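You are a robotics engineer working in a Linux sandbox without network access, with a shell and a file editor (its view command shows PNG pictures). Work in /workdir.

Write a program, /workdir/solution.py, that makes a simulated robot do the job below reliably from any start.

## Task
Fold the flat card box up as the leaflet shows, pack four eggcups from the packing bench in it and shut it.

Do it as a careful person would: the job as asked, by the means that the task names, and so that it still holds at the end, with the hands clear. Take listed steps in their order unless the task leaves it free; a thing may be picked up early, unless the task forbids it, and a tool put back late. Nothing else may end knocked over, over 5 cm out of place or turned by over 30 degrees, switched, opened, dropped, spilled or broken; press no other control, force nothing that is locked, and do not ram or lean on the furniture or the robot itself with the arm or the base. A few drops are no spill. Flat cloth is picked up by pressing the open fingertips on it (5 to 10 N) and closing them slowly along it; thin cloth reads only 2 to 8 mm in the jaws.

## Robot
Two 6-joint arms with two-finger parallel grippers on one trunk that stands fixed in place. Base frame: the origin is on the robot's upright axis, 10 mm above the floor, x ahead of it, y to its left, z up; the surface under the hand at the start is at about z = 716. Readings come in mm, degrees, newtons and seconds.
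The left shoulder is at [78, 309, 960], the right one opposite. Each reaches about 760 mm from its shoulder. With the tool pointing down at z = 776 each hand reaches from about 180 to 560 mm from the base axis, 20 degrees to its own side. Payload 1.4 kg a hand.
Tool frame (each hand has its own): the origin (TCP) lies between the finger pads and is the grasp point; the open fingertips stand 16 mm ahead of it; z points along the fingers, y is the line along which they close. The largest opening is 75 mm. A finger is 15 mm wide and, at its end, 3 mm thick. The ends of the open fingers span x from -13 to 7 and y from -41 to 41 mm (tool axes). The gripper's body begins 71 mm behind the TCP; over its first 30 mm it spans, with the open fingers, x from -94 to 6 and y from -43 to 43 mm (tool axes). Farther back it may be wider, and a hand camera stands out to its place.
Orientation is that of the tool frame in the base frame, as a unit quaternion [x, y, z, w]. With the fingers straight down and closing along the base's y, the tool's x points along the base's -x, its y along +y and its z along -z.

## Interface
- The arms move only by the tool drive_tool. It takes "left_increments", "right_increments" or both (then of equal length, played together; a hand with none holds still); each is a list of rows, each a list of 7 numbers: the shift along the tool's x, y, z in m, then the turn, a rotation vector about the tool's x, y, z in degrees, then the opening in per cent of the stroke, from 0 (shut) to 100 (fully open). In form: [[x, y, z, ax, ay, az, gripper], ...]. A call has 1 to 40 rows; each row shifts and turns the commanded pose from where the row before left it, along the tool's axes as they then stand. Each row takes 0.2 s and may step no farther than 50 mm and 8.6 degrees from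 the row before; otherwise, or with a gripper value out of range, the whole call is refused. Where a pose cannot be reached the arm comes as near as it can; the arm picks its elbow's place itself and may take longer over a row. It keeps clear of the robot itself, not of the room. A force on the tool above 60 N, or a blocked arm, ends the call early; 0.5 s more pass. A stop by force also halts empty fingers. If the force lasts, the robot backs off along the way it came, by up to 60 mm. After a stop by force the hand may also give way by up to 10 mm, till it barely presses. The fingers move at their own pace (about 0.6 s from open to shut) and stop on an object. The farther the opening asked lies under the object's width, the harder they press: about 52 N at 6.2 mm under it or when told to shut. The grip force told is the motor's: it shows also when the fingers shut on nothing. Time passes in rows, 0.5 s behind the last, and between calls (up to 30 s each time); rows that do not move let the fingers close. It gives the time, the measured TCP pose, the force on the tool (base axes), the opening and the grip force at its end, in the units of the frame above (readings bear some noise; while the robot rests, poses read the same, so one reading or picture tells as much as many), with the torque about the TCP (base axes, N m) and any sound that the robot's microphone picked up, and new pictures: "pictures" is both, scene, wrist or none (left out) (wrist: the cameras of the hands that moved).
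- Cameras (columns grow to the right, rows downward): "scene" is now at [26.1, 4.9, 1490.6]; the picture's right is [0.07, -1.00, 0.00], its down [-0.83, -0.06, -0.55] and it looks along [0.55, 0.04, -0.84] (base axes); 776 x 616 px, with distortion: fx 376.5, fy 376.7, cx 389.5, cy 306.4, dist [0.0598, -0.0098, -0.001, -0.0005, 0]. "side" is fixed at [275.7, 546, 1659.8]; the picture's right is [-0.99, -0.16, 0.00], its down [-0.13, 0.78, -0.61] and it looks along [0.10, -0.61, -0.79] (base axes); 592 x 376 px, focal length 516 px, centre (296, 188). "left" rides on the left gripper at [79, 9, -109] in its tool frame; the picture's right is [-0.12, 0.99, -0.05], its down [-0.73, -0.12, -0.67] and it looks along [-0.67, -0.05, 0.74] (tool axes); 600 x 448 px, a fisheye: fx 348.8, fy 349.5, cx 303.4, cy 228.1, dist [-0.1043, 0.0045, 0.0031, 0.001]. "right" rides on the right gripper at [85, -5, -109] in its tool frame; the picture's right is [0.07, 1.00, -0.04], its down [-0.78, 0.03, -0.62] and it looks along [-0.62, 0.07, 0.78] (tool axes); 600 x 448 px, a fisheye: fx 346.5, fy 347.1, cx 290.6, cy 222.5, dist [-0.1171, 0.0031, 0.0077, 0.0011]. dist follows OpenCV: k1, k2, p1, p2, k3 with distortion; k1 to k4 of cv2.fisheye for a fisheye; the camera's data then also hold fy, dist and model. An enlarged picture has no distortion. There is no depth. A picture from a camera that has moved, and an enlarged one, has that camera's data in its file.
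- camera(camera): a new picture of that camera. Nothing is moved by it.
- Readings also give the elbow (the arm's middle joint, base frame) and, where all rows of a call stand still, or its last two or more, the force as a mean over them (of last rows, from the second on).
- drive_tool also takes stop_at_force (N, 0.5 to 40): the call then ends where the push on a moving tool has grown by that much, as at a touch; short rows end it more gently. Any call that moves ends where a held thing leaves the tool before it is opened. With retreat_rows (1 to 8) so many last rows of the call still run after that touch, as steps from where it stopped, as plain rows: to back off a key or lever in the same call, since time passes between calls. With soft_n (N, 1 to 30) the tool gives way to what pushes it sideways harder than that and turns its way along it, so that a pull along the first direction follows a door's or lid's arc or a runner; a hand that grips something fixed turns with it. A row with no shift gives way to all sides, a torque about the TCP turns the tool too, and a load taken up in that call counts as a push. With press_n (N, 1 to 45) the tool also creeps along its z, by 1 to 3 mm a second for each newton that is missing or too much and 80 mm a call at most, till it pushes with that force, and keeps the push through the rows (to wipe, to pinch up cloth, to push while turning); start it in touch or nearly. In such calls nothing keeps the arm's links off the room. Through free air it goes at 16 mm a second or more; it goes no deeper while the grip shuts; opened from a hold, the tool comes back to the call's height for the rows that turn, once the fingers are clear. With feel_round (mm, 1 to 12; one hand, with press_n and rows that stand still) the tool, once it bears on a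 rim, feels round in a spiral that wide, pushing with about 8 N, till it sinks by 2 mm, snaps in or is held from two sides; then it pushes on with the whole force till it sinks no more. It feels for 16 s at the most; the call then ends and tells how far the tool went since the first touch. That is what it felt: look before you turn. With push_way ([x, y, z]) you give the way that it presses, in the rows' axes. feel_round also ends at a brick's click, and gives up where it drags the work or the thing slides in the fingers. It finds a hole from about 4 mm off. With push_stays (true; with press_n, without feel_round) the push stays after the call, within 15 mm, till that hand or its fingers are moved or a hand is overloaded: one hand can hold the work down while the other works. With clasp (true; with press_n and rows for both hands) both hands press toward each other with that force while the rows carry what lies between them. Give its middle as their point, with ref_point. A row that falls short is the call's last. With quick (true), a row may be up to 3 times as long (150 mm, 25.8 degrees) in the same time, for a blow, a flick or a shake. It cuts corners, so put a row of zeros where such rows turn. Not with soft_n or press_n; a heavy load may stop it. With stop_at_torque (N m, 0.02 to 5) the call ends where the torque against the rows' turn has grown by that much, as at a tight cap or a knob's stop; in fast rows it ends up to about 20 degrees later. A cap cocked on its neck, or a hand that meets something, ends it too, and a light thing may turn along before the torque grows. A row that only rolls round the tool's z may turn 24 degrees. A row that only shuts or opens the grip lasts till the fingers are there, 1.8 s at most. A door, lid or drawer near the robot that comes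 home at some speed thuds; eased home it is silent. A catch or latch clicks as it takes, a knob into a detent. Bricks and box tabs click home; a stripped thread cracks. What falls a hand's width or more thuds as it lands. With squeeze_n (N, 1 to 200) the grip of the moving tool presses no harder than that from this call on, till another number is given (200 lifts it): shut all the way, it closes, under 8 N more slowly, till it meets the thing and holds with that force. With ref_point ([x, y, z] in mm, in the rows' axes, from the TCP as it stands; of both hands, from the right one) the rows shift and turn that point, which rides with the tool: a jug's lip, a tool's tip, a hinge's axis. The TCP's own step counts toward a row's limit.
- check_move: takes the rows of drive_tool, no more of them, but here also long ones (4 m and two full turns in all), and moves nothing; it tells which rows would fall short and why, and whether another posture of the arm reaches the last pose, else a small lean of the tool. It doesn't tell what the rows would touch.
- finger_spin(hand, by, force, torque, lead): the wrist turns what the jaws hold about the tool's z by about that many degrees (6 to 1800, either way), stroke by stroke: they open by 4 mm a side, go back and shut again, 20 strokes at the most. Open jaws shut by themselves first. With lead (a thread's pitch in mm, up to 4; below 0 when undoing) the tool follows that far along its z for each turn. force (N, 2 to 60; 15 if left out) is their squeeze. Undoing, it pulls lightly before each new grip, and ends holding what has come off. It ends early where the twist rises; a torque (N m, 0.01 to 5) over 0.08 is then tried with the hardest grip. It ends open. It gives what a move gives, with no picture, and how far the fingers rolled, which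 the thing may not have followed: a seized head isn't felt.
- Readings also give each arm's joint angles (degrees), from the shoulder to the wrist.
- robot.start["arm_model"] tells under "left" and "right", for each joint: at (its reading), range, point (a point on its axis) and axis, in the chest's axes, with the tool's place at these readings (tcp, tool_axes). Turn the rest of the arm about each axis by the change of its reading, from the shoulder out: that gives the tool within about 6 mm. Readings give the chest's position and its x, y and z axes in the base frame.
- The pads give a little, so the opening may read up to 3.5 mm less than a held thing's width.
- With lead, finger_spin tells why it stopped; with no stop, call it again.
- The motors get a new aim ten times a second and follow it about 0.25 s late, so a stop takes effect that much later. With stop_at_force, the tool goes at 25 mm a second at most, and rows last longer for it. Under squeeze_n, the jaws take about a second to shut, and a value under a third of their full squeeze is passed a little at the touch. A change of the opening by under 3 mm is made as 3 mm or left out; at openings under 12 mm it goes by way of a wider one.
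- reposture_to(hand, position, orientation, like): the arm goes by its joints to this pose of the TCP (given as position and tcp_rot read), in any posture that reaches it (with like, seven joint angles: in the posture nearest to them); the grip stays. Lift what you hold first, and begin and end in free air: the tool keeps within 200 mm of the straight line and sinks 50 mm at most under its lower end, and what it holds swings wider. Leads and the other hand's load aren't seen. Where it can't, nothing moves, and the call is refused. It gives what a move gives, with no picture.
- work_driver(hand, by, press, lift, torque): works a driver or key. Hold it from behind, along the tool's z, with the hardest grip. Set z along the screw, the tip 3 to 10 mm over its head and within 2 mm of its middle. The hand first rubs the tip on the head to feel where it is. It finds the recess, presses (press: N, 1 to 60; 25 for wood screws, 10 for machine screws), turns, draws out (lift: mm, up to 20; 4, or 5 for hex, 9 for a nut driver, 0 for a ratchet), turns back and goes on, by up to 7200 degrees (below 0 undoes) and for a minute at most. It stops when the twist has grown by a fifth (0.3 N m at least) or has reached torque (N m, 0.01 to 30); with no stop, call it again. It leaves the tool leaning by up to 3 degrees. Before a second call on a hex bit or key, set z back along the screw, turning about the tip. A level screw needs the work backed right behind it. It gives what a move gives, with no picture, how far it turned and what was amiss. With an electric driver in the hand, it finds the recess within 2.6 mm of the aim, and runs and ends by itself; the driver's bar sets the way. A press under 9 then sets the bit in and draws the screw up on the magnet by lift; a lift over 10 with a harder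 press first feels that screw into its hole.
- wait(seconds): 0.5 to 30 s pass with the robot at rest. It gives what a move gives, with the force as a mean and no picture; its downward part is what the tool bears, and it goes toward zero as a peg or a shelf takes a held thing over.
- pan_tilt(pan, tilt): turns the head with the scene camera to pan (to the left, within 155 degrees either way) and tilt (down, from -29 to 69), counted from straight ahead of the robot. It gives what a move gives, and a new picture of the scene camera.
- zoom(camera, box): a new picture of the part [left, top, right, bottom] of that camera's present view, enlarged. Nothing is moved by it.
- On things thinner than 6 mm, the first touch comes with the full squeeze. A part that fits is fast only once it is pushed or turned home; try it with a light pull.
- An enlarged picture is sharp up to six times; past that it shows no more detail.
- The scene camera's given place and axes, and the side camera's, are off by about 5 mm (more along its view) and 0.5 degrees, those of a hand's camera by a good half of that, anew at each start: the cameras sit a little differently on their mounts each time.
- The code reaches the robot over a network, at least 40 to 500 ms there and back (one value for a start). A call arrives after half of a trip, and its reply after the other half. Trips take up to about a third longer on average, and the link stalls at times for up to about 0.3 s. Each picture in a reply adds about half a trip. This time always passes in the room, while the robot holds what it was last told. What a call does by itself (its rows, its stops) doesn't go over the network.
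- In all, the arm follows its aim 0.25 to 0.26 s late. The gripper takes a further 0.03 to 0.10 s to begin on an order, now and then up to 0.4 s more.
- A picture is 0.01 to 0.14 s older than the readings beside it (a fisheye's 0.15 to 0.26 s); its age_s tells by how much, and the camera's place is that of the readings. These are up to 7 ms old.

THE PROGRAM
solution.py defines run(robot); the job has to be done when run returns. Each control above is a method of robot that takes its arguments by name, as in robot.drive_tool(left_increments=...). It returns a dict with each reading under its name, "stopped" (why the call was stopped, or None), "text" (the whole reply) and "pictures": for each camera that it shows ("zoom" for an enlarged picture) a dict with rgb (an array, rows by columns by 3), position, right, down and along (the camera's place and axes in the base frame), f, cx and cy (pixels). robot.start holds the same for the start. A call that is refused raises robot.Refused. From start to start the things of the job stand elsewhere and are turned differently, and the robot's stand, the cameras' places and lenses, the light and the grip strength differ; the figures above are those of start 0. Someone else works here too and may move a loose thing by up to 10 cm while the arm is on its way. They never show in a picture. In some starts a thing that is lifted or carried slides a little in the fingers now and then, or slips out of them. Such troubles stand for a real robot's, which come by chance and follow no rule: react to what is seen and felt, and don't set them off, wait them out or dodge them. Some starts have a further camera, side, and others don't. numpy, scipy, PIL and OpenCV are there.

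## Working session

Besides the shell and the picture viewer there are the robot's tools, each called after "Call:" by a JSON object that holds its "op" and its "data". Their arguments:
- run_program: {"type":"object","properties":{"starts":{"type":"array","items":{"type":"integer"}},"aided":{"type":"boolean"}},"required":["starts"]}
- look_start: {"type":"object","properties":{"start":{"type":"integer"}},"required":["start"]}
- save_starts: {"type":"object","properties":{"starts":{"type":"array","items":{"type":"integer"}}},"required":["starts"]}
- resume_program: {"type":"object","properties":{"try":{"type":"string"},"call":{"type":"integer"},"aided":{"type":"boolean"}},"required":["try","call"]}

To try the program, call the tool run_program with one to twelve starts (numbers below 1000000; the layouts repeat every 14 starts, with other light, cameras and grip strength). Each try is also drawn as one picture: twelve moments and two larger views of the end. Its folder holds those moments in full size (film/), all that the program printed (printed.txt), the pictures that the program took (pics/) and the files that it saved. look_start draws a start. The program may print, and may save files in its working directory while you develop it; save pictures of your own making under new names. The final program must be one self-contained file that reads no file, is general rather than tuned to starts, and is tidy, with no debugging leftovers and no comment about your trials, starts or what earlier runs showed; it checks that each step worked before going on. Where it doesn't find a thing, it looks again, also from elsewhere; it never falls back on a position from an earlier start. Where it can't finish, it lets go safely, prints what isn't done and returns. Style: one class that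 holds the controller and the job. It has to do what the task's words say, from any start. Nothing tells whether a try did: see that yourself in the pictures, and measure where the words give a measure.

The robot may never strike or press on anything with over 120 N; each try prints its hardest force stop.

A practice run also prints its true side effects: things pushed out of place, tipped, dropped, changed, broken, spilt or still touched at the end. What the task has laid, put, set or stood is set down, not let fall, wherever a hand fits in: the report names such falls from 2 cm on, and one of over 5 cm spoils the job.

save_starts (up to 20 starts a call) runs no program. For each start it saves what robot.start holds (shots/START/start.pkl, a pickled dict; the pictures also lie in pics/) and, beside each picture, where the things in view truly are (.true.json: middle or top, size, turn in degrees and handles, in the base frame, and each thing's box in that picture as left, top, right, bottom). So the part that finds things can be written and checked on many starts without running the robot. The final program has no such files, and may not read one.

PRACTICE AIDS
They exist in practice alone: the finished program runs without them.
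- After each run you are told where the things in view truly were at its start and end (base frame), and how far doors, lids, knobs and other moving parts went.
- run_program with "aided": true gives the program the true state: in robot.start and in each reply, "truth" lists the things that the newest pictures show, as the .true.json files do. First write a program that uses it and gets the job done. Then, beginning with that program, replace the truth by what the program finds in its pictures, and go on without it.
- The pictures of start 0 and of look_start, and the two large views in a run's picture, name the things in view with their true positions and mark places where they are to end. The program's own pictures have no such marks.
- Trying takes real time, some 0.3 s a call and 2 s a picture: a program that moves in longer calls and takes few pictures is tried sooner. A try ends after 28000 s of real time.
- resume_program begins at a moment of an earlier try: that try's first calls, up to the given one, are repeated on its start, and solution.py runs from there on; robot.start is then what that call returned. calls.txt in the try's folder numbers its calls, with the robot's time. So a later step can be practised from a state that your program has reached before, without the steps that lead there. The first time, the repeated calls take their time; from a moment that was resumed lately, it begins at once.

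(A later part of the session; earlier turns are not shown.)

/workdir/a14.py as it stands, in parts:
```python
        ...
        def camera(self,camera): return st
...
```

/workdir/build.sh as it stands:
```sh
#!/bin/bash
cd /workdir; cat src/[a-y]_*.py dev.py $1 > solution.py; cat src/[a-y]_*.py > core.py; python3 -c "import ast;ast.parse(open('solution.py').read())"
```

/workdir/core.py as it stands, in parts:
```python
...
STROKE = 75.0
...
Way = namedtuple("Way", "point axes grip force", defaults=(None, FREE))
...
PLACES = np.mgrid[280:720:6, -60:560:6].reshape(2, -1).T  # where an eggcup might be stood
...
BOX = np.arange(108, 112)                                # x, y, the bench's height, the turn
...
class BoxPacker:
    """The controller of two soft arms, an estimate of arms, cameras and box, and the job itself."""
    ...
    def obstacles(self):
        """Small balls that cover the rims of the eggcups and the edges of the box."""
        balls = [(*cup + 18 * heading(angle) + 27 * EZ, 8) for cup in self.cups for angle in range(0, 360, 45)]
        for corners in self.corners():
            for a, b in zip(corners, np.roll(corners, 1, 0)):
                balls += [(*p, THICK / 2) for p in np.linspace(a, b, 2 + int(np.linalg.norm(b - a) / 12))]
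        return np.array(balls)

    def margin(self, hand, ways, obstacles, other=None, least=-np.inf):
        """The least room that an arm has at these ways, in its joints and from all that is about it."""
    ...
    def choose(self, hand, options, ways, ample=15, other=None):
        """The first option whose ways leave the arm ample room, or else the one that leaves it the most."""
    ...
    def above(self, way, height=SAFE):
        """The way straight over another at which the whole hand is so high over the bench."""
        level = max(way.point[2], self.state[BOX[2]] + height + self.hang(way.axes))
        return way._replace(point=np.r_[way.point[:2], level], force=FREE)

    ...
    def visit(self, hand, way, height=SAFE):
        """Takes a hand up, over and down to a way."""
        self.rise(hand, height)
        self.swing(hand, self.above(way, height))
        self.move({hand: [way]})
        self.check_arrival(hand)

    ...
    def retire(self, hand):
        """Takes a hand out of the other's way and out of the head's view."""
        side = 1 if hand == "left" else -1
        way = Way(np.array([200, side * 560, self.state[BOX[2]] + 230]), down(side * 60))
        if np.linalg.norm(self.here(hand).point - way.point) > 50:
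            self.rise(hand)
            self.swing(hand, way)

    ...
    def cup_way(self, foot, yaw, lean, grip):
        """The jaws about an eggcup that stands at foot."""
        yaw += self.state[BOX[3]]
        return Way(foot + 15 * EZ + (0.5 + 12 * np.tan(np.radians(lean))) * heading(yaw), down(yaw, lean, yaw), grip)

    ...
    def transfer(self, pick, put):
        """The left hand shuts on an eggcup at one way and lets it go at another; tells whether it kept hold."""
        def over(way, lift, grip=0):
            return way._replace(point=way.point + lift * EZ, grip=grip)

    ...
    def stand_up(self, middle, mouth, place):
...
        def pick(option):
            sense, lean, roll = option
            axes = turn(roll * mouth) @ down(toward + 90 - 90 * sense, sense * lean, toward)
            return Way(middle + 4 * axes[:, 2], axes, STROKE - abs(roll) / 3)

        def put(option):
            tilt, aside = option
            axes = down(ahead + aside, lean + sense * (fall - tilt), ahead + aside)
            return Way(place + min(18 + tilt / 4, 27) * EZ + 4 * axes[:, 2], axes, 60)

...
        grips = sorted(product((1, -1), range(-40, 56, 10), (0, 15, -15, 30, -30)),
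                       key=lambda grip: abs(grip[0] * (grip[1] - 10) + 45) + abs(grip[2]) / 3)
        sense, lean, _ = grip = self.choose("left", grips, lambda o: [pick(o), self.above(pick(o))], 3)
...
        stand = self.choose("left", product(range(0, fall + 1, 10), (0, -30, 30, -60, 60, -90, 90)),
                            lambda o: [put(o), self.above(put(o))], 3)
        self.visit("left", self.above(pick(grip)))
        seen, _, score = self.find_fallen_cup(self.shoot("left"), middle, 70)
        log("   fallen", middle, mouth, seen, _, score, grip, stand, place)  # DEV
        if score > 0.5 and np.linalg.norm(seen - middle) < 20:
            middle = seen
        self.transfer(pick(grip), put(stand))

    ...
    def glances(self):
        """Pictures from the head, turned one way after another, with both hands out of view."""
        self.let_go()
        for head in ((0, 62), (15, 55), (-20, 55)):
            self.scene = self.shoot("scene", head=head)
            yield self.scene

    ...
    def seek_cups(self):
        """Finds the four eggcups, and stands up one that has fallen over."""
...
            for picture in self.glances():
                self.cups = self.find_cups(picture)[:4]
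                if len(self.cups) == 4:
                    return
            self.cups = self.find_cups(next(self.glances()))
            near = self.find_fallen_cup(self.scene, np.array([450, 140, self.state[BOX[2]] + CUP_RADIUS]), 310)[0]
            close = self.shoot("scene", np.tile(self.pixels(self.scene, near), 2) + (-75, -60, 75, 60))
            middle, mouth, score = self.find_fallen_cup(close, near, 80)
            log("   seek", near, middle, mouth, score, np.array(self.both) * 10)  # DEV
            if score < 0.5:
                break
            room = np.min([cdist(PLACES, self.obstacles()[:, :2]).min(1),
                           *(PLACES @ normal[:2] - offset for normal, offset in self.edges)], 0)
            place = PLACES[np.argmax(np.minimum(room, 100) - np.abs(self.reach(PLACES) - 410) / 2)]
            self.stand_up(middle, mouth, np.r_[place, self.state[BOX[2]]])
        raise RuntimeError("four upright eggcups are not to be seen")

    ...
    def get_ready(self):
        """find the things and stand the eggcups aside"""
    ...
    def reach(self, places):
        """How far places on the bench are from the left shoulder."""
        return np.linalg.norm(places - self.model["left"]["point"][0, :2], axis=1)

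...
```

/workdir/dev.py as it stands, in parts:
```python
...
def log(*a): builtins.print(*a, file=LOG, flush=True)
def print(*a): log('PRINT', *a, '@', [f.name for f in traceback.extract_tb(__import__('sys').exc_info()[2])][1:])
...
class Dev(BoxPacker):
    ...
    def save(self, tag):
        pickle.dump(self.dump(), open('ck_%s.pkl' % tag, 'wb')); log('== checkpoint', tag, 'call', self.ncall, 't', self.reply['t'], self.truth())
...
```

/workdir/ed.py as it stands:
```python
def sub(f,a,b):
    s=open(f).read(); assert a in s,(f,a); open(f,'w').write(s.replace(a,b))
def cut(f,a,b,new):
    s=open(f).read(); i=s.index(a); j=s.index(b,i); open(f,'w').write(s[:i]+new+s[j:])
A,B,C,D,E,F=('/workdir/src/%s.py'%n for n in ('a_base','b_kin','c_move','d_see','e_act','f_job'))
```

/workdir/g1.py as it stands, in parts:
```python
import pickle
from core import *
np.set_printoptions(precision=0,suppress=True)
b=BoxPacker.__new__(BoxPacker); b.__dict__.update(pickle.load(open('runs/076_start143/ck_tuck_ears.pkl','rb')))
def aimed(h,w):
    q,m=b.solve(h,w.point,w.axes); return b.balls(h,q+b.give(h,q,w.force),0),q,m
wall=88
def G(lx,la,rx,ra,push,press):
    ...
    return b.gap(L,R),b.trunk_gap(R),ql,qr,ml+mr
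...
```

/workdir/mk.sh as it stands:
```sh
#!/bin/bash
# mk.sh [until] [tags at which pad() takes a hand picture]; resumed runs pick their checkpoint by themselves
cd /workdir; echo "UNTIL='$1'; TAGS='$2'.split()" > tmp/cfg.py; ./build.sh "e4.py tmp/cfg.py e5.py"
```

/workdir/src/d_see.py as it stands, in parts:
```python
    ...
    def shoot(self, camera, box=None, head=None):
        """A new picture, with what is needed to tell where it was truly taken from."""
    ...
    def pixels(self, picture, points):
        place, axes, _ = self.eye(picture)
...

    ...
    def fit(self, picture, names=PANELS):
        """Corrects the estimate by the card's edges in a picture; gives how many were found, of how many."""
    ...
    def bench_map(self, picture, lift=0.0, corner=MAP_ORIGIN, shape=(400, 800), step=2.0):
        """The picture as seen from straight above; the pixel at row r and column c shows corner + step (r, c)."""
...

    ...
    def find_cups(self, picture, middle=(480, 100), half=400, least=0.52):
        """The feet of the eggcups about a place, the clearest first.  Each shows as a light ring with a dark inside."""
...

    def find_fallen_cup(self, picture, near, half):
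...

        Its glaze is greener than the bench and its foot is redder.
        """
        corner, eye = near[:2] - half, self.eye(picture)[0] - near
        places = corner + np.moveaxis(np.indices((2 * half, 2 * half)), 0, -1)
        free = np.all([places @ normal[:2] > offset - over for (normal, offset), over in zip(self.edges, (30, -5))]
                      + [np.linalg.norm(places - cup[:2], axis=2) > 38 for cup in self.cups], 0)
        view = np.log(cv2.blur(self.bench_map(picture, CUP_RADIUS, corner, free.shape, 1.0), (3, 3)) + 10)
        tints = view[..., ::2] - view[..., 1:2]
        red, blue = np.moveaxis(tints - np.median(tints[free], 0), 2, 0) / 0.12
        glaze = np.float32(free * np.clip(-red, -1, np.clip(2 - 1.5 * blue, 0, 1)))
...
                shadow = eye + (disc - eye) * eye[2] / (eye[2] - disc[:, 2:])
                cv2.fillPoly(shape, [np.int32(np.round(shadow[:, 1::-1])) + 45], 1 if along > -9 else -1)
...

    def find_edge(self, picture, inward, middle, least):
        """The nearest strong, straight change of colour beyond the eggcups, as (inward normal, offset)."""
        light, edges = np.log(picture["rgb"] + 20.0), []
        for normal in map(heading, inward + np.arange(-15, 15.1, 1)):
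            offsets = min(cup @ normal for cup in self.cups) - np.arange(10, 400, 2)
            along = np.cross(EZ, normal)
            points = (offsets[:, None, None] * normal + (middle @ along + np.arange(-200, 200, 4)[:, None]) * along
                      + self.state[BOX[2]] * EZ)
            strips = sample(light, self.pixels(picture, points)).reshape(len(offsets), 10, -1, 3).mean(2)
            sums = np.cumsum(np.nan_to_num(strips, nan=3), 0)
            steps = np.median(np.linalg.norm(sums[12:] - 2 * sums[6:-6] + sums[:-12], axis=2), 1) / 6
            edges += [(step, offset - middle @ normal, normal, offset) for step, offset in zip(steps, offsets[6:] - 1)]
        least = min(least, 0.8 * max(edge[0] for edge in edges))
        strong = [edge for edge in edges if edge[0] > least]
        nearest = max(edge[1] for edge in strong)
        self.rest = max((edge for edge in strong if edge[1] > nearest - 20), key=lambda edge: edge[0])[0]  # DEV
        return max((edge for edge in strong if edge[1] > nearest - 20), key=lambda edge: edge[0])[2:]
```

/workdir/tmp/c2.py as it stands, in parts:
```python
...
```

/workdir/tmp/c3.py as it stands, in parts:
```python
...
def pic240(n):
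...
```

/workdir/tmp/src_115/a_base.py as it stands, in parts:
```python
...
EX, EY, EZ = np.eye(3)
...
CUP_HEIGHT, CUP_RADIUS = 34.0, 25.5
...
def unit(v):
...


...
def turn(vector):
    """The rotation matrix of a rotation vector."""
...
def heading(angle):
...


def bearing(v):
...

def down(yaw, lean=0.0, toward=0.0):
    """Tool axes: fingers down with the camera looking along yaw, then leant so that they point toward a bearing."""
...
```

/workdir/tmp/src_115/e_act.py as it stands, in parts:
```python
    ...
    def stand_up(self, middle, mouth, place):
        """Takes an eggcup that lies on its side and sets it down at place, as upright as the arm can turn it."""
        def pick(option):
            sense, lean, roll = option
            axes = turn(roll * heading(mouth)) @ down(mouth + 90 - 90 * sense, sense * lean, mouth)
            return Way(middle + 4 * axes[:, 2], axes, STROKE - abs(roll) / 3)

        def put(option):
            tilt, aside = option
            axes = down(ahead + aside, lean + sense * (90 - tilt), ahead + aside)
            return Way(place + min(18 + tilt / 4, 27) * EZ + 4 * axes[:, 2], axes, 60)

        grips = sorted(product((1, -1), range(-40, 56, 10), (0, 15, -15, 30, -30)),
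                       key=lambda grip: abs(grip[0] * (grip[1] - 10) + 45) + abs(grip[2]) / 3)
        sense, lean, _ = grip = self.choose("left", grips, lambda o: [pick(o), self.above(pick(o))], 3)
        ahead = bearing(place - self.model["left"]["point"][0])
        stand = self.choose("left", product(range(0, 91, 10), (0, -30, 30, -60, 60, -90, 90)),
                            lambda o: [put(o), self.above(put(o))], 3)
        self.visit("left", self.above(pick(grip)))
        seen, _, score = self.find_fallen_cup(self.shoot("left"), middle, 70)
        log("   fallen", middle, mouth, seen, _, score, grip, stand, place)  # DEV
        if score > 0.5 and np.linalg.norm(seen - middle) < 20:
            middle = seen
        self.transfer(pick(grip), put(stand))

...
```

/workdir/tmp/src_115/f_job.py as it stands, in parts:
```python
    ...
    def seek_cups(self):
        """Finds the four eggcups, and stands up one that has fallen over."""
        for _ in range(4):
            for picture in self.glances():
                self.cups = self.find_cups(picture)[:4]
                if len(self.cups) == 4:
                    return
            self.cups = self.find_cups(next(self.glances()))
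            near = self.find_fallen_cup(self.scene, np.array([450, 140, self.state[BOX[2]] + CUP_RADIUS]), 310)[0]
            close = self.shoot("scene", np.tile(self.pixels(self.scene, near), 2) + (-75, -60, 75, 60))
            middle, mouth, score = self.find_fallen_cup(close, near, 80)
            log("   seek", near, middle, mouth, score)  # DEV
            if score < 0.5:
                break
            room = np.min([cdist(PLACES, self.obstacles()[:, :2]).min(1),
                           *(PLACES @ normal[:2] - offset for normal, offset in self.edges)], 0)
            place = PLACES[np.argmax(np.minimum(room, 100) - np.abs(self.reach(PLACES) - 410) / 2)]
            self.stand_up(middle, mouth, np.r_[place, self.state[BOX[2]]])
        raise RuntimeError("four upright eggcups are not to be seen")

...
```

View /workdir/tmp/a.png

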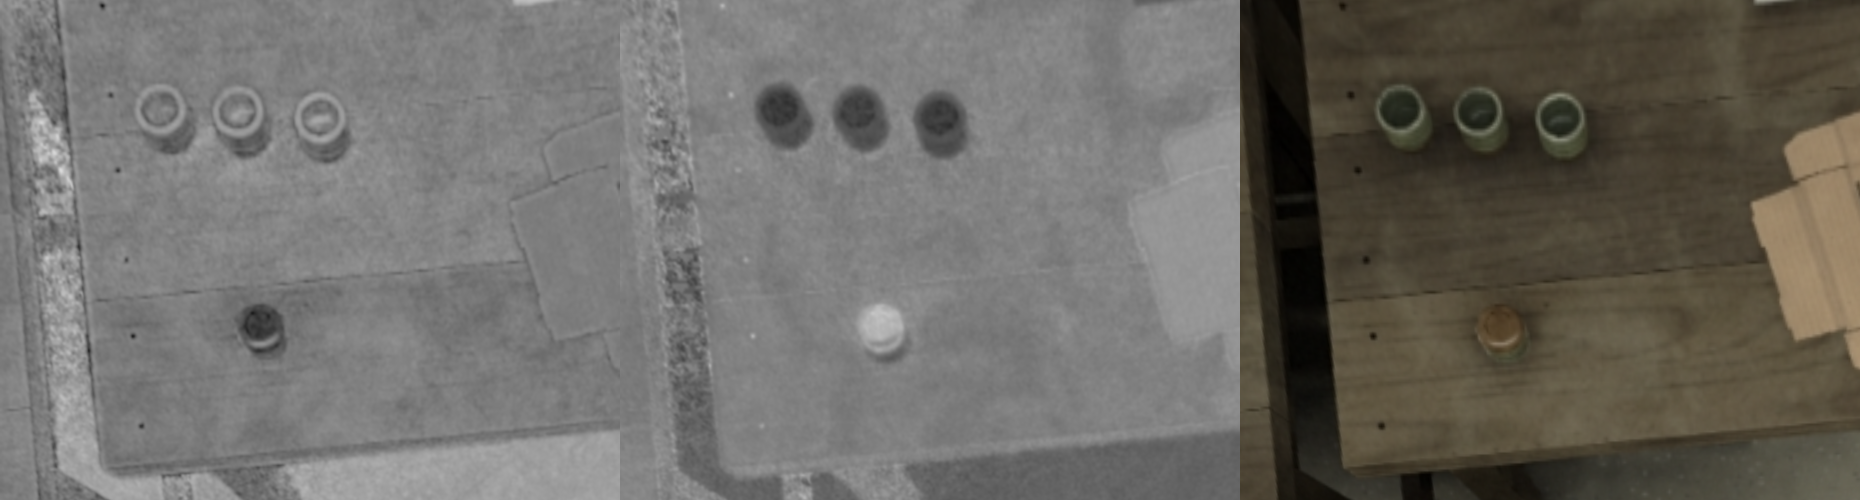

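```bash
cd /workdir; cp -r src tmp/src_115; cat > tmp/e.py <<'EOF'
from ed import *
s=open(D).read()
a=s.index('    def find_fallen_cup'); b=s.index('    def find_edge')
s=s[:a]+'''    def find_fallen_cup(self, picture, near, half):
        """Where an eggcup lies on its side or upside down, the way its mouth faces, and how clearly it shows.

        Its glaze is greener than the bench and its foot is redder.
        """
        corner, eye = near[:2] - half, self.eye(picture)[0] - near
        places = corner + np.moveaxis(np.indices((2 * half, 2 * half)), 0, -1)
        free = np.all([places @ normal[:2] > offset - over for (normal, offset), over in zip(self.edges, (30, -5))]
                      + [np.linalg.norm(places - cup[:2], axis=2) > 38 for cup in self.cups], 0)
        view = np.log(cv2.blur(self.bench_map(picture, CUP_RADIUS, corner, free.shape, 1.0), (3, 3)) + 10)
        tints = view[..., ::2] - view[..., 1:2]
        red, blue = np.moveaxis(tints - np.median(tints[free], 0), 2, 0) / 0.12
        glaze = np.float32(free * np.clip(-red, -1, np.clip(2 - 1.5 * blue, 0, 1)))
        green, clay = np.maximum(glaze, 0), cv2.GaussianBlur(np.clip(red, 0, 2), (0, 0), 4)
        patch = cv2.GaussianBlur(green, (0, 0), 8) - cv2.GaussianBlur(green, (0, 0), 30)
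        around = cv2.dilate(clay, cv2.circle(np.zeros((67, 67), np.uint8), (33, 33), 33, 1))
        foot, fits = free * np.minimum(cv2.erode(clay, np.ones((15, 15))) - around, 0.8), []
        for mouth in [*map(heading, range(0, 360, 10)), -EZ]:
            ring = np.array([turn(angle * mouth) @ (EX if mouth[2] else EZ) for angle in range(0, 360, 15)])
            shape, spots = np.zeros((91, 91), np.float32), foot if mouth[2] else patch
            for along in np.linspace(-0.5, 0.5, 70) * np.copysign(CUP_HEIGHT, eye @ mouth):
                disc = (along - 7 * mouth[2]) * mouth + min(24.5, along + 35) * ring
                shadow = eye + (disc - eye) * eye[2] / (eye[2] - disc[:, 2:])
                cv2.fillPoly(shape, [np.int32(np.round(shadow[:, 1::-1])) + 45], 1 if along > -9 else -1)
            match = cv2.filter2D(glaze, -1, unit(shape - cv2.GaussianBlur(shape, (0, 0), 10)))
            _, likeness, _, at = cv2.minMaxLoc(match, np.uint8(spots >= 0.7 * spots.max()))
            fits.append((likeness * spots[at[::-1]], np.r_[places[at[::-1]], near[2] + 10 * mouth[2]], mouth, spots.max()))
        self.both = max(f[0] for f in fits[:-1]), fits[-1][0], patch.max(), foot.max()  # DEV
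        return max(fits, key=lambda fit: fit[0])[1:]

'''+s[b:]
open(D,'w').write(s)
sub(E,'''        """Takes an eggcup that lies on its side and sets it down at place, as upright as the arm can turn it."""''','''        """Takes an eggcup that has fallen over and sets it down at place, as upright as the arm can turn it."""''')
sub(E,'''turn(roll * heading(mouth)) @ down(mouth + 90 - 90 * sense, sense * lean, mouth)''','''turn(roll * mouth) @ down(toward + 90 - 90 * sense, sense * lean, toward)''')
sub(E,'''lean + sense * (90 - tilt), ahead''','''lean + sense * (fall - tilt), ahead''')
sub(E,'''        grips = sorted(product((1, -1), range(-40''','''        shoulder = self.model["left"]["point"][0]
        fall, toward = (180, bearing(shoulder - middle)) if mouth[2] else (90, bearing(mouth))
        grips = sorted(product((1, -1), range(-40''')
sub(E,'''        ahead = bearing(place - self.model["left"]["point"][0])
        stand = self.choose("left", product(range(0, 91, 10),''','''        ahead = bearing(place - shoulder)
        stand = self.choose("left", product(range(0, fall + 1, 10),''')
sub(F,'''stands up one that has fallen over."""
        for _ in range(4):''','''stands up one that has fallen over."""
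        for _ in range(5):''')
sub(F,'''log("   seek", near, middle, mouth, score)''','''log("   seek", near, middle, mouth, score, np.array(self.both) * 10)''')
EOF
./py tmp/e.py; grep -n 'def unit' -A2 src/a_base.py; ./mk.sh; ls -d runs/10[67]_*; grep -h -E 'LAY|seek|fallen|OK|FAIL' runs/107_*/log.txt | cut -c1-200 | head -24
```

```text
84:def unit(v):
85-    v = np.asarray(v, float)
86-    return v / np.maximum(np.linalg.norm(v, axis=-1, keepdims=True), 1e-12)
runs/106_start168
runs/106_start174
runs/106_start178
runs/106_start179
runs/107_start168
runs/107_start174
runs/107_start179
36 LOOK s330/340 [ 374.4 -233.4  -17. ] err [-5.3  6.7  0. ] 
LAY [520  60] mouth 70 0
   seek [507.   56.  744.3] [508.   54.  744.3] 70 0.63697076
   fallen [508.   54.  744.3] 70 [519.   62.  744.3] 70 0.6472727 (1, -40, 0) (0, 0) [460.  210.  718.8]
OK [([466.0, 203.0, 732.0], 0), ([331.0, 156.0, 732.0], 0), ([298.0, 67.0, 732.0], 0), ([404.0, 65.0, 732.0], 0)]
LAY [640  78] mouth 182 2
OK [([466.0, 203.0, 732.0], 0), ([641.0, 71.0, 740.0], 90), ([298.0, 67.0, 732.0], 0), ([331.0, 156.0, 732.0], 0)]
LAY [532 312] mouth 265 12
   seek [536.  310.  744.3] [534.  305.  744.3] 270 0.6472459
   fallen [534.  305.  744.3] 270 [538.  309.  744.3] 260 0.6616818 (1, -40, 0) (0, 0) [460.  210.  718.8]
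OK [([474.0, 207.0, 732.0], 0), ([641.0, 71.0, 740.0], 90), ([298.0, 67.0, 732.0], 0), ([331.0, 156.0, 732.0], 0)]
37 LOOK s337/341 [ 441.5 -273.5   22.3] err [ 2.7  2.4 -0.1] 
LAY [562 180] mouth 85 15
   seek [566.  186.  743.6] [562.  184.  743.6] 90 0.64949393
   fallen [562.  184.  743.6] 90 [565.  189.  743.6] 90 0.66893464 (1, -40, 0) (0, 0) [460.  210.  718.1]
OK [([467.0, 207.0, 735.0], 0), ([390.0, 91.0, 735.0], 0), ([507.0, 83.0, 735.0], 0), ([508.0, -35.0, 735.0], 0)]
LAY [688 138] mouth 209 10
FAIL the left hand cannot reach [688. 138. 833.] [([467.0, 207.0, 735.0], 0), ([509.0, 81.0, 823.0], 0), ([390.0, 91.0, 735.0], 0), ([508.0, -35.0, 735.0], 0)]
37 LOOK s338/341 [532.6 -52.5 -19. ] err [-4.4  1.5 -0. ] 
LAY [496 396] mouth 288 36
   seek [502. 370. 759.] [496. 377. 759.] 290 0.6558855
   fallen [496. 377. 759.] 290 [496. 382. 759.] 290 0.677655 (1, -30, 0) (10, 0) [466.  372.  733.5]
OK [([468.0, 369.0, 746.0], 0), ([382.0, 289.0, 746.0], 0), ([337.0, 107.0, 746.0], 0), ([458.0, 208.0, 746.0], 0)]
LAY [460 276] mouth 187 16
```

```bash
cd /workdir; cat > tmp/e.py <<'EOF'
from ed import *
sub(D,'''            match = cv2.filter2D(glaze, -1, unit(shape - cv2.GaussianBlur(shape, (0, 0), 10)))
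''','''            shape -= cv2.GaussianBlur(shape, (0, 0), 10)
            match = cv2.filter2D(glaze, -1, shape / np.linalg.norm(shape))
''')
sub(D,'''            fits.append((likeness * spots[at[::-1]], np.r_[places[at[::-1]], near[2] + 10 * mouth[2]], mouth, spots.max()))
''','''            middle = np.r_[places[at[::-1]], level + 10 * mouth[2]]
            fits.append((likeness * spots[at[::-1]], middle, mouth, spots.max()))
''')
sub(D,'''        corner, eye = near[:2] - half, self.eye(picture)[0] - near
''','''        level = self.state[BOX[2]] + CUP_RADIUS
        corner, eye = np.subtract(near[:2], half), self.eye(picture)[0] - (*near[:2], level)
''')
sub(F,'''np.array([450, 140, self.state[BOX[2]] + CUP_RADIUS]), 310)''','''(450, 140), 310)''')
EOF
./py tmp/e.py
cat > e12.py <<'EOF'
def cups_true(b):
    r=b.robot.camera(camera='scene'); return [(t['centre'],t['tilt']) for t in r.get('truth',[]) if t['name']=='eggcup' and t['tilt']>5]
def main(robot):
    b=Dev(robot); b.tags=(); Dev.clear_cups=lambda s:None; b.get_ready(); del Dev.clear_cups; b.save('x_ready')
    rng=np.random.default_rng(int(b.cups[0][0]*100))
    def free(r0,r1):
        O=b.obstacles()
        for _ in range(3000):
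            p=PLACES[rng.integers(len(PLACES))]
            if r0<b.reach([p])[0]<r1 and cdist([p],O[:,:2]).min()>65-_/100 and cdist([p],b.paper).min()>80 and min(p@n[:2]-o for n,o in b.edges)>70: yield p
    for k in range(2):
        cup=b.cups.pop(int(np.argmin(np.abs(b.reach(np.array(b.cups)[:,:2])-480)))); ahead=bearing(cup-b.model['left']['point'][0])-b.state[BOX[3]]
        for lean,lean2 in [(55,-35),(-35,55)]:
            W=lambda y:b.cup_way(cup,y,lean,STROKE); yaw=BoxPacker.choose(b,'left',ahead+np.array([0,-30,30,-60,60,-90,90,-105,105]),lambda y:[W(y),b.above(W(y))],4)
            if b.margin('left',[W(yaw)],b.obstacles())>0: break
        for p in free(300,520):
            y=rng.uniform(-150,100); put=Way(np.r_[p,b.state[BOX[2]]+25],down(y,lean2,y),60)
            if b.margin('left',[put,b.above(put)],b.obstacles())>4: break
        try:
            b.visit('left',b.above(W(yaw))); b.transfer(W(yaw),put); b.retire('left'); log('LAID',cups_true(b))
            pic=next(b.glances()); near=b.find_fallen_cup(pic,(450,140),310)[0]
            m,mouth,s=b.find_fallen_cup(b.shoot("scene", np.tile(b.pixels(pic, near), 2) + (-75, -60, 75, 60)),near,80); log('  found',m,mouth,s,np.array(b.both)*10)
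            b.stand_up(m,-mouth,np.r_[next(free(*((280,420),(440,560))[k])),b.state[BOX[2]]]); b.retire('left'); log('TURNED',cups_true(b)); b.save('x_lay%d'%k)
            b.seek_cups(); log('OK',cups_true(b))
        except RuntimeError as e: log('FAIL',e,cups_true(b)); break
EOF
./mk.sh; cat > tmp/c4.py <<'EOF'
import sys; sys.path.insert(0,'/workdir/tmp')
from c3 import *
from c2 import pic
for n in ('105_scene','106_scene','107_scene','149_scene'):
    b,p=pic240(n); print(n,len(b.cups),b.find_fallen_cup(p,(450,140),310),np.array(b.both)*10)
for d in sorted(glob.glob('/workdir/runs/107_*')):
    for f in sorted(glob.glob(d+'/p*_scene.jpg')+glob.glob(d+'/p*_left.jpg')):
        if int(f.split('/p')[-1][:3])<45: continue
        b,p=pic(f)
        if p['camera']=='scene' and p['f']<500:
            if abs(p['along'][1])>.05: continue
            b.cups=b.find_cups(p); r=b.find_fallen_cup(p,(450,140),310); near=r[0]
        elif 'near' in dir(): r=b.find_fallen_cup(p,near,80)
        else: continue
        print(f[-19:],len(b.cups),r[0],round(bearing(r[1])),r[1][2],np.array(b.both)*10)
EOF
./py tmp/c4.py
```

```text
105_scene 3 (array([381. , 189. , 738.5]), array([-0., -0., -1.]), np.float32(0.7924094)) [ 14.1 102.2   2.7   7.9]
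106_scene 3 (array([381. , 188. , 738.5]), array([-0., -0., -1.]), np.float32(0.74760807)) [ 10.6 110.    2.8   7.5]
107_scene 3 (array([382. , 189. , 738.5]), array([-0., -0., -1.]), np.float32(0.8)) [ 13.5 109.6   3.    8. ]
149_scene 3 (array([381. , 188. , 738.5]), array([-0., -0., -1.]), np.float32(0.68916464)) [12.7 91.6  3.1  6.9]
t168/p050_scene.jpg 3 [510.   68.  744.3] -90 0.0 [98.9  7.5  6.3  1.8]
t168/p053_scene.jpg 3 [512.   69.  744.3] -100 0.0 [98.5  3.3  6.5  0.9]
t168/p054_scene.jpg 3 [508.   54.  744.3] 70 0.0 [128.   12.9   6.4   2.1]
rt168/p057_left.jpg 3 [518.   59.  744.3] 70 0.0 [150.8   1.6   6.5   0.5]
t168/p067_scene.jpg 4 [ 759.  -120.   744.3] -140 0.0 [29.9  1.3  3.2  0.7]
rt168/p078_left.jpg 3 [740.  -41.  744.3] -80 0.0 [3.  2.7 1.4 1.8]
t168/p080_scene.jpg 3 [635.   75.  744.3] 180 0.0 [93.   2.9  5.9  0.5]
rt168/p091_left.jpg 3 [607.  153.  744.3] 170 0.0 [42.6  1.6  3.4  1.7]
t168/p093_scene.jpg 2 [541.  305.  744.3] -160 0.0 [90.   3.3  6.   1.5]
t168/p096_scene.jpg 2 [635.   76.  744.3] 180 0.0 [94.9  6.   5.9  1.4]
t168/p097_scene.jpg 3 [690.  136.  734.3] -180 -1.0 [0.  2.3 0.  1. ]
rt168/p100_left.jpg 3 [618.  155.  744.3] 150 0.0 [26.9 14.5  3.4  2.7]
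t168/p110_scene.jpg 3 [634.   76.  744.3] -170 0.0 [105.5   4.4   6.1   1. ]
rt174/p049_left.jpg 3 [711.  131.  743.6] 120 0.0 [2.1 0.4 0.9 0.4]
t174/p051_scene.jpg 3 [567.  198.  743.6] -80 0.0 [113.1  12.8   6.4   2.4]
t174/p054_scene.jpg 3 [565.  185.  743.6] 90 0.0 [117.    4.2   6.4   1.5]
t174/p055_scene.jpg 3 [561.  184.  743.6] 90 0.0 [139.6  17.7   6.5   2.6]
rt174/p058_left.jpg 3 [564.  189.  743.6] 90 0.0 [170.    5.1   6.6   2.3]
t174/p068_scene.jpg 4 [265.  322.  743.6] -50 0.0 [24.6  2.   4.1  0.9]
rt179/p049_left.jpg 3 [290. 247. 759.] -20 0.0 [10.3  3.4  2.4  1.3]
t179/p051_scene.jpg 3 [502. 370. 759.] 130 0.0 [109.2   1.6   6.3   0.9]
t179/p054_scene.jpg 3 [504. 370. 759.] 140 0.0 [114.4   1.2   6.3   0.7]
t179/p055_scene.jpg 3 [496. 377. 759.] -70 0.0 [203.    0.2   6.6   0.6]
rt179/p058_left.jpg 3 [496. 382. 759.] -70 0.0 [165.8   2.7   6.7   0.5]
t179/p068_scene.jpg 4 [ 749. -167.  759.] -80 0.0 [21.   2.7  3.4  1.2]
rt179/p079_left.jpg 3 [ 749. -195.  759.] -130 0.0 [1.2 0.  0.3 0. ]
t179/p081_scene.jpg 3 [455. 271. 759.] 180 0.0 [124.1   3.1   6.    1.4]
rt179/p090_left.jpg 3 [448. 272. 759.] 0 0.0 [ 0.  -3.2  0.   5. ]
t179/p092_scene.jpg 2 [462. 142. 759.] -100 0.0 [157.1   4.5   6.7   1.1]
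t179/p095_scene.jpg 2 [464. 143. 759.] -100 0.0 [147.6   3.6   6.6   1.3]
t179/p096_scene.jpg 3 [460. 143. 759.] -90 0.0 [198.2   0.5   6.7   0.5]
rt179/p099_left.jpg 3 [459. 142. 759.] -90 0.0 [169.8   0.5   6.7   0.4]
t179/p109_scene.jpg 3 [456. 275. 759.] 180 0.0 [121.3   4.    5.9   1. ]
```

```bash
cd /workdir; ./build.sh "e4.py e12.py"
```

```text
(no output)
```

Call:
{"op": "run_program", "data": {"starts": [240,201,174,179,168], "aided": true}}

```text
start 240: the program ran to its end; ended at 97 s after 44 calls; force stops 0; side effects: eggcup is still touched; picture: runs/116_start240/film.png
truly, at the start (base frame, mm): flat card box middle [516.0, -275.0, 723.0], turned -163.0 degrees; eggcup middle [452.0, 43.0, 738.0], turned 128.0 degrees; flat card box inside top [516.0, -276.0, 724.0], turned -163.0 degrees; eggcup middle [344.0, 107.0, 738.0], turned 99.0 degrees; eggcup middle [565.0, 139.0, 738.0], turned -137.0 degrees; eggcup middle [380.0, -12.0, 738.0], turned -2.0 degrees; flat card box right front ear middle [380.0, -199.0, 723.0], turned to -0.0 degrees (shut 90.0, open 0.0); flat card box inner wall middle [465.0, -113.0, 723.0], turned to -0.0 degrees (shut 90.0, open 0.0); flat card box wall top middle [474.0, -140.0, 723.0], turned to -0.0 degrees (shut 90.0, open 0.0); flat card box front wall middle [482.0, -168.0, 723.0], turned to -0.0 degrees (shut 90.0, open 0.0); flat card box right side middle [413.0, -307.0, 723.0], turned to -0.0 degrees (shut 90.0, open 0.0); flat card box left front ear middle [584.0, -135.0, 723.0], turned to -0.0 degrees (shut 90.0, open 0.0); flat card box left side middle [618.0, -243.0, 723.0], turned to -0.0 degrees (shut 90.0, open 0.0); flat card box right back ear middle [447.0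, -413.0, 723.0], turned to 0.0 degrees (shut 90.0, open 0.0); flat card box back wall middle [549.0, -382.0, 723.0], turned to -0.0 degrees (shut 90.0, open 0.0); flat card box left back ear middle [651.0, -350.0, 723.0], turned to 0.0 degrees (shut 90.0, open 0.0)
truly, at the end (base frame, mm): flat card box middle [516.0, -275.0, 723.0], turned -163.0 degrees; eggcup middle [453.0, 44.0, 827.0], turned 129.0 degrees; flat card box inside top [516.0, -276.0, 724.0], turned -163.0 degrees; eggcup middle [344.0, 107.0, 738.0], turned 99.0 degrees; eggcup middle [565.0, 139.0, 738.0], turned -137.0 degrees; eggcup middle [380.0, -12.0, 738.0], turned -2.0 degrees; flat card box inner wall middle [465.0, -113.0, 723.0], turned to -0.0 degrees (shut 90.0, open 0.0); flat card box wall top middle [474.0, -140.0, 723.0], turned to -0.0 degrees (shut 90.0, open 0.0); flat card box front wall middle [482.0, -168.0, 723.0], turned to -0.0 degrees (shut 90.0, open 0.0); flat card box left front ear middle [584.0, -135.0, 723.0], turned to -0.0 degrees (shut 90.0, open 0.0); flat card box right front ear middle [380.0, -199.0, 723.0], turned to -0.0 degrees (shut 90.0, open 0.0); flat card box left side middle [618.0, -243.0, 723.0], turned to -0.0 degrees (shut 90.0, open 0.0); flat card box right side middle [413.0, -307.0, 723.0], turned to -0.0 degrees (shut 90.0, open 0.0); flat card box right back ear middle [447.0, -413.0, 723.0], turned to 0.0 degrees (shut 90.0, open 0.0); flat card box right lid wing middle [490.0, -516.0, 723.0], turned to 0.0 degrees (shut 90.0, open 0.0); flat card box back wall middle [549.0, -382.0, 723.0], turned to -0.0 degrees (shut 90.0, open 0.0)
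truly, parts that move: flat card box right front ear turns from 90 (shut) to 0 (open) degrees: -0 at the start, -0 to -0 on the way, -0 at the end; flat card box inner wall turns from 90 (shut) to 0 (open) degrees: -0 at the start, -0 to -0 on the way, -0 at the end; flat card box wall top turns from 90 (shut) to 0 (open) degrees: -0 at the start, -0 to -0 on the way, -0 at the end; flat card box front wall turns from 90 (shut) to 0 (open) degrees: -0 at the start, -0 to -0 on the way, -0 at the end; flat card box right side turns from 90 (shut) to 0 (open) degrees: -0 at the start, -0 to -0 on the way, -0 at the end; flat card box left front ear turns from 90 (shut) to 0 (open) degrees: -0 at the start, -0 to -0 on the way, -0 at the end; flat card box left side turns from 90 (shut) to 0 (open) degrees: -0 at the start, -0 to -0 on the way, -0 at the end; flat card box right back ear turns from 90 (shut) to 0 (open) degrees: 0 at the start, 0 to 0 on the way, 0 at the end

start 201: the program ran to its end; ended at 129 s after 63 calls; force stops 0; side effects: the hand isn't clear of eggcup; picture: runs/116_start201/film.png
truly, at the start (base frame, mm): flat card box middle [358.0, -174.0, 717.0], turned -148.0 degrees; eggcup middle [311.0, 59.0, 733.0], turned -15.0 degrees; flat card box inside top [359.0, -175.0, 718.0], turned -148.0 degrees; eggcup middle [422.0, 51.0, 733.0], turned 126.0 degrees; eggcup middle [281.0, 148.0, 733.0], turned 67.0 degrees; eggcup middle [370.0, 160.0, 733.0], turned -125.0 degrees; flat card box left side middle [449.0, -117.0, 717.0], turned to -0.0 degrees (shut 90.0, open 0.0); flat card box front wall middle [299.0, -78.0, 717.0], turned to -0.0 degrees (shut 90.0, open 0.0); flat card box left front ear middle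 [390.0, -22.0, 717.0], turned to -0.0 degrees (shut 90.0, open 0.0); flat card box wall top middle [284.0, -54.0, 717.0], turned to -0.0 degrees (shut 90.0, open 0.0); flat card box inner wall middle [269.0, -29.0, 717.0], turned to -0.0 degrees (shut 90.0, open 0.0); flat card box right side middle [267.0, -230.0, 717.0], turned to 0.0 degrees (shut 90.0, open 0.0); flat card box back wall middle [417.0, -269.0, 717.0], turned to -0.0 degrees (shut 90.0, open 0.0); flat card box left back ear middle [508.0, -212.0, 717.0], turned to 0.0 degrees (shut 90.0, open 0.0); flat card box right front ear middle [208.0, -134.0, 717.0], turned to -0.0 degrees (shut 90.0, open 0.0); flat card box right back ear middle [326.0, -325.0, 717.0], turned to 0.0 degrees (shut 90.0, open 0.0)
truly, at the end (base frame, mm): flat card box middle [358.0, -174.0, 717.0], turned -148.0 degrees; eggcup middle [522.0, 206.0, 733.0], turned 121.0 degrees; flat card box inside top [359.0, -175.0, 718.0], turned -148.0 degrees; eggcup middle [311.0, 59.0, 733.0], turned -15.0 degrees; eggcup middle [281.0, 148.0, 733.0], turned 67.0 degrees; eggcup middle [370.0, 160.0, 733.0], turned -125.0 degrees; flat card box left front ear middle [390.0, -22.0, 717.0], turned to -0.0 degrees (shut 90.0, open 0.0); flat card box inner wall middle [269.0, -29.0, 717.0], turned to -0.0 degrees (shut 90.0, open 0.0); flat card box wall top middle [284.0, -54.0, 717.0], turned to -0.0 degrees (shut 90.0, open 0.0); flat card box left side middle [449.0, -117.0, 717.0], turned to -0.0 degrees (shut 90.0, open 0.0); flat card box front wall middle [299.0, -78.0, 717.0], turned to -0.0 degrees (shut 90.0, open 0.0); flat card box right lid wing middle [393.0, -414.0, 717.0], turned to 0.0 degrees (shut 90.0, open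 0.0); flat card box right back ear middle [326.0, -325.0, 717.0], turned to 0.0 degrees (shut 90.0, open 0.0); leaflet middle [671.0, -143.0, 848.0], turned -78.0 degrees; flat card box left back ear middle [508.0, -212.0, 717.0], turned to 0.0 degrees (shut 90.0, open 0.0); flat card box right side middle [267.0, -230.0, 717.0], turned to 0.0 degrees (shut 90.0, open 0.0)
truly, parts that move: flat card box left side turns from 90 (shut) to 0 (open) degrees: -0 at the start, -0 to -0 on the way, -0 at the end; flat card box front wall turns from 90 (shut) to 0 (open) degrees: -0 at the start, -0 to -0 on the way, -0 at the end; flat card box left front ear turns from 90 (shut) to 0 (open) degrees: -0 at the start, -0 to -0 on the way, -0 at the end; flat card box wall top turns from 90 (shut) to 0 (open) degrees: -0 at the start, -0 to -0 on the way, -0 at the end; flat card box inner wall turns from 90 (shut) to 0 (open) degrees: -0 at the start, -0 to -0 on the way, -0 at the end; flat card box right side turns from 90 (shut) to 0 (open) degrees: 0 at the start, 0 to 0 on the way, 0 at the end; flat card box back wall turns from 90 (shut) to 0 (open) degrees: -0 at the start, -0 to -0 on the way, -0 at the end; flat card box left back ear turns from 90 (shut) to 0 (open) degrees: 0 at the start, 0 to 0 on the way, 0 at the end

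start 174: the program ran to its end; ended at 273 s after 130 calls; force stops 0; side effects: none; picture: runs/116_start174/film.png
truly, at the start (base frame, mm): flat card box middle [439.0, -276.0, 720.0], turned -158.0 degrees; eggcup middle [508.0, -35.0, 735.0], turned 118.0 degrees; flat card box inside top [439.0, -278.0, 722.0], turned -158.0 degrees; eggcup middle [390.0, 91.0, 735.0], turned 72.0 degrees; eggcup middle [507.0, 83.0, 735.0], turned -160.0 degrees; eggcup middle [368.0, -44.0, 735.0], turned -20.0 degrees; flat card box right front ear middle [297.0, -213.0, 720.0], turned to -0.0 degrees (shut 90.0, open 0.0); flat card box front wall middle [396.0, -172.0, 720.0], turned to -0.0 degrees (shut 90.0, open 0.0); flat card box wall top middle [385.0, -146.0, 720.0], turned to -0.0 degrees (shut 90.0, open 0.0); flat card box right side middle [339.0, -317.0, 720.0], turned to -0.0 degrees (shut 90.0, open 0.0); flat card box inner wall middle [374.0, -119.0, 720.0], turned to -0.0 degrees (shut 90.0, open 0.0); flat card box left front ear middle [495.0, -131.0, 720.0], turned to -0.0 degrees (shut 90.0, open 0.0); flat card box left side middle [538.0, -235.0, 720.0], turned to -0.0 degrees (shut 90.0, open 0.0); flat card box right back ear middle [382.0, -420.0, 720.0], turned to 0.0 degrees (shut 90.0, open 0.0); flat card box back wall middle [481.0, -380.0, 720.0], turned to -0.0 degrees (shut 90.0, open 0.0); paperweight middle [355.0, 709.0, 765.0], turned -6.0 degrees
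truly, at the end (base frame, mm): flat card box middle [439.0, -276.0, 720.0], turned -158.0 degrees; eggcup middle [460.0, 206.0, 735.0], turned 12.0 degrees; flat card box inside top [439.0, -278.0, 722.0], turned -158.0 degrees; eggcup middle [467.0, 45.0, 735.0], turned -38.0 degrees; eggcup middle [390.0, 91.0, 735.0], turned 72.0 degrees; eggcup middle [508.0, -35.0, 735.0], turned 118.0 degrees; paperweight middle [355.0, 709.0, 765.0], turned -6.0 degrees; folded green t-shirt middle [309.0, 727.0, 748.0]; folded green t-shirt middle [315.0, 721.0, 728.0]; flat card box right back ear middle [382.0, -420.0, 720.0], turned to 0.0 degrees (shut 90.0, open 0.0); flat card box right lid wing middle [434.0, -519.0, 720.0], turned to 0.0 degrees (shut 90.0, open 0.0); flat card box right side middle [339.0, -317.0, 720.0], turned to -0.0 degrees (shut 90.0, open 0.0); flat card box lid middle [522.0, -479.0, 720.0], turned to 0.0 degrees (shut 90.0, open 0.0); flat card box back wall middle [481.0, -380.0, 720.0], turned to -0.0 degrees (shut 90.0, open 0.0); flat card box lid flap middle [561.0, -574.0, 720.0], turned to 0.0 degrees (shut 90.0, open 0.0); flat card box right front ear middle [297.0, -213.0, 720.0], turned to -0.0 degrees (shut 90.0, open 0.0)
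truly, parts that move: flat card box right front ear turns from 90 (shut) to 0 (open) degrees: -0 at the start, -0 to -0 on the way, -0 at the end; flat card box front wall turns from 90 (shut) to 0 (open) degrees: -0 at the start, -0 to -0 on the way, -0 at the end; flat card box wall top turns from 90 (shut) to 0 (open) degrees: -0 at the start, -0 to -0 on the way, -0 at the end; flat card box right side turns from 90 (shut) to 0 (open) degrees: -0 at the start, -0 to -0 on the way, -0 at the end; flat card box inner wall turns from 90 (shut) to 0 (open) degrees: -0 at the start, -0 to -0 on the way, -0 at the end; flat card box left front ear turns from 90 (shut) to 0 (open) degrees: -0 at the start, -0 to -0 on the way, -0 at the end; flat card box left side turns from 90 (shut) to 0 (open) degrees: -0 at the start, -0 to -0 on the way, -0 at the end; flat card box right back ear turns from 90 (shut) to 0 (open) degrees: 0 at the start, 0 to 0 on the way, 0 at the end

start 179: the program ran to its end; ended at 125 s after 64 calls; force stops 0; side effects: the hand isn't clear of eggcup; picture: runs/116_start179/film.png
truly, at the start (base frame, mm): flat card box middle [537.0, -54.0, 730.0], turned 161.0 degrees; eggcup middle [539.0, 188.0, 746.0], turned 175.0 degrees; flat card box inside top [536.0, -56.0, 731.0], turned 161.0 degrees; eggcup middle [382.0, 289.0, 746.0], turned 95.0 degrees; eggcup middle [337.0, 107.0, 746.0], turned 27.0 degrees; eggcup middle [458.0, 208.0, 746.0], turned 155.0 degrees; flat card box right back ear middle [400.0, -126.0, 730.0], turned to 0.0 degrees (shut 90.0, open 0.0); flat card box right side middle [435.0, -20.0, 730.0], turned to -0.0 degrees (shut 90.0, open 0.0); flat card box right lid wing middle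 [374.0, -234.0, 730.0], turned to 0.0 degrees (shut 90.0, open 0.0); flat card box right front ear middle [472.0, 87.0, 730.0], turned to -0.0 degrees (shut 90.0, open 0.0); flat card box back wall middle [501.0, -161.0, 730.0], turned to -0.0 degrees (shut 90.0, open 0.0); flat card box lid middle [466.0, -262.0, 730.0], turned to 0.0 degrees (shut 90.0, open 0.0); flat card box front wall middle [573.0, 52.0, 730.0], turned to -0.0 degrees (shut 90.0, open 0.0); flat card box lid flap middle [433.0, -359.0, 730.0], turned to 0.0 degrees (shut 90.0, open 0.0); flat card box wall top middle [582.0, 79.0, 730.0], turned to -0.0 degrees (shut 90.0, open 0.0); flat card box inner wall middle [591.0, 106.0, 730.0], turned to -0.0 degrees (shut 90.0, open 0.0)
truly, at the end (base frame, mm): flat card box middle [537.0, -54.0, 730.0], turned 161.0 degrees; eggcup middle [421.0, 413.0, 746.0], turned -127.0 degrees; flat card box inside top [536.0, -56.0, 731.0], turned 161.0 degrees; eggcup middle [382.0, 289.0, 746.0], turned 95.0 degrees; eggcup middle [337.0, 107.0, 746.0], turned 27.0 degrees; eggcup middle [458.0, 208.0, 746.0], turned 155.0 degrees; flat card box right front ear middle [472.0, 87.0, 730.0], turned to -0.0 degrees (shut 90.0, open 0.0); flat card box inner wall middle [591.0, 106.0, 730.0], turned to -0.0 degrees (shut 90.0, open 0.0); flat card box wall top middle [582.0, 79.0, 730.0], turned to -0.0 degrees (shut 90.0, open 0.0); flat card box front wall middle [573.0, 52.0, 730.0], turned to -0.0 degrees (shut 90.0, open 0.0); flat card box lid flap middle [433.0, -359.0, 730.0], turned to 0.0 degrees (shut 90.0, open 0.0); folded green t-shirt middle [386.0, 804.0, 758.0]; folded green t-shirt middle [395.0, 803.0, 738.0]; flat card box right side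 middle [435.0, -20.0, 730.0], turned to -0.0 degrees (shut 90.0, open 0.0); flat card box right lid wing middle [374.0, -234.0, 730.0], turned to 0.0 degrees (shut 90.0, open 0.0)
truly, parts that move: flat card box right back ear turns from 90 (shut) to 0 (open) degrees: 0 at the start, 0 to 0 on the way, 0 at the end; flat card box right side turns from 90 (shut) to 0 (open) degrees: -0 at the start, -0 to -0 on the way, -0 at the end; flat card box right lid wing turns from 90 (shut) to 0 (open) degrees: 0 at the start, 0 to 0 on the way, 0 at the end; flat card box right front ear turns from 90 (shut) to 0 (open) degrees: -0 at the start, -0 to -0 on the way, -0 at the end; flat card box back wall turns from 90 (shut) to 0 (open) degrees: -0 at the start, -0 to -0 on the way, -0 at the end; flat card box lid turns from 90 (shut) to 0 (open) degrees: 0 at the start, 0 to 0 on the way, 0 at the end; flat card box front wall turns from 90 (shut) to 0 (open) degrees: -0 at the start, -0 to -0 on the way, -0 at the end; flat card box lid flap turns from 90 (shut) to 0 (open) degrees: 0 at the start, 0 to 0 on the way, 0 at the end

start 168: the program ran to its end; ended at 245 s after 116 calls; force stops 0; side effects: none; picture: runs/116_start168/film.png
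truly, at the start (base frame, mm): flat card box middle [380.0, -240.0, 717.0], turned 163.0 degrees; eggcup middle [298.0, 67.0, 732.0], turned -6.0 degrees; flat card box inside top [379.0, -241.0, 718.0], turned 163.0 degrees; eggcup middle [331.0, 156.0, 732.0], turned 34.0 degrees; eggcup middle [510.0, 174.0, 732.0], turned -155.0 degrees; eggcup middle [404.0, 65.0, 732.0], turned 135.0 degrees; flat card box right front ear middle [310.0, -101.0, 717.0], turned to -0.0 degrees (shut 90.0, open 0.0); flat card box right side middle [277.0, -208.0, 717.0], turned to -0.0 degrees (shut 90.0, open 0.0); flat card box front wall middle [412.0, -132.0, 717.0], turned to -0.0 degrees (shut 90.0, open 0.0); flat card box wall top middle [421.0, -105.0, 717.0], turned to -0.0 degrees (shut 90.0, open 0.0); flat card box inner wall middle [429.0, -77.0, 717.0], turned to -0.0 degrees (shut 90.0, open 0.0); flat card box right back ear middle [245.0, -315.0, 717.0], turned to 0.0 degrees (shut 90.0, open 0.0); flat card box back wall middle [347.0, -347.0, 717.0], turned to -0.0 degrees (shut 90.0, open 0.0); flat card box left front ear middle [515.0, -163.0, 717.0], turned to -0.0 degrees (shut 90.0, open 0.0); flat card box left side middle [482.0, -271.0, 717.0], turned to -0.0 degrees (shut 90.0, open 0.0); flat card box left back ear middle [449.0, -378.0, 717.0], turned to 0.0 degrees (shut 90.0, open 0.0)
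truly, at the end (base frame, mm): 
truly, parts that move: flat card box right front ear turns from 90 (shut) to 0 (open) degrees: -0 at the start, -0 to -0 on the way, -0 at the end; flat card box right side turns from 90 (shut) to 0 (open) degrees: -0 at the start, -0 to -0 on the way, -0 at the end; flat card box front wall turns from 90 (shut) to 0 (open) degrees: -0 at the start, -0 to -0 on the way, -0 at the end; flat card box wall top turns from 90 (shut) to 0 (open) degrees: -0 at the start, -0 to -0 on the way, -0 at the end; flat card box inner wall turns from 90 (shut) to 0 (open) degrees: -0 at the start, -0 to -0 on the way, -0 at the end; flat card box right back ear turns from 90 (shut) to 0 (open) degrees: 0 at the start, 0 to 0 on the way, 0 at the end; flat card box back wall turns from 90 (shut) to 0 (open) degrees: -0 at the start, -0 to -0 on the way, -0 at the end; flat card box left front ear turns from 90 (shut) to 0 (open) degrees: -0 at the start, -0 to -0 on the way, -0 at the end
```

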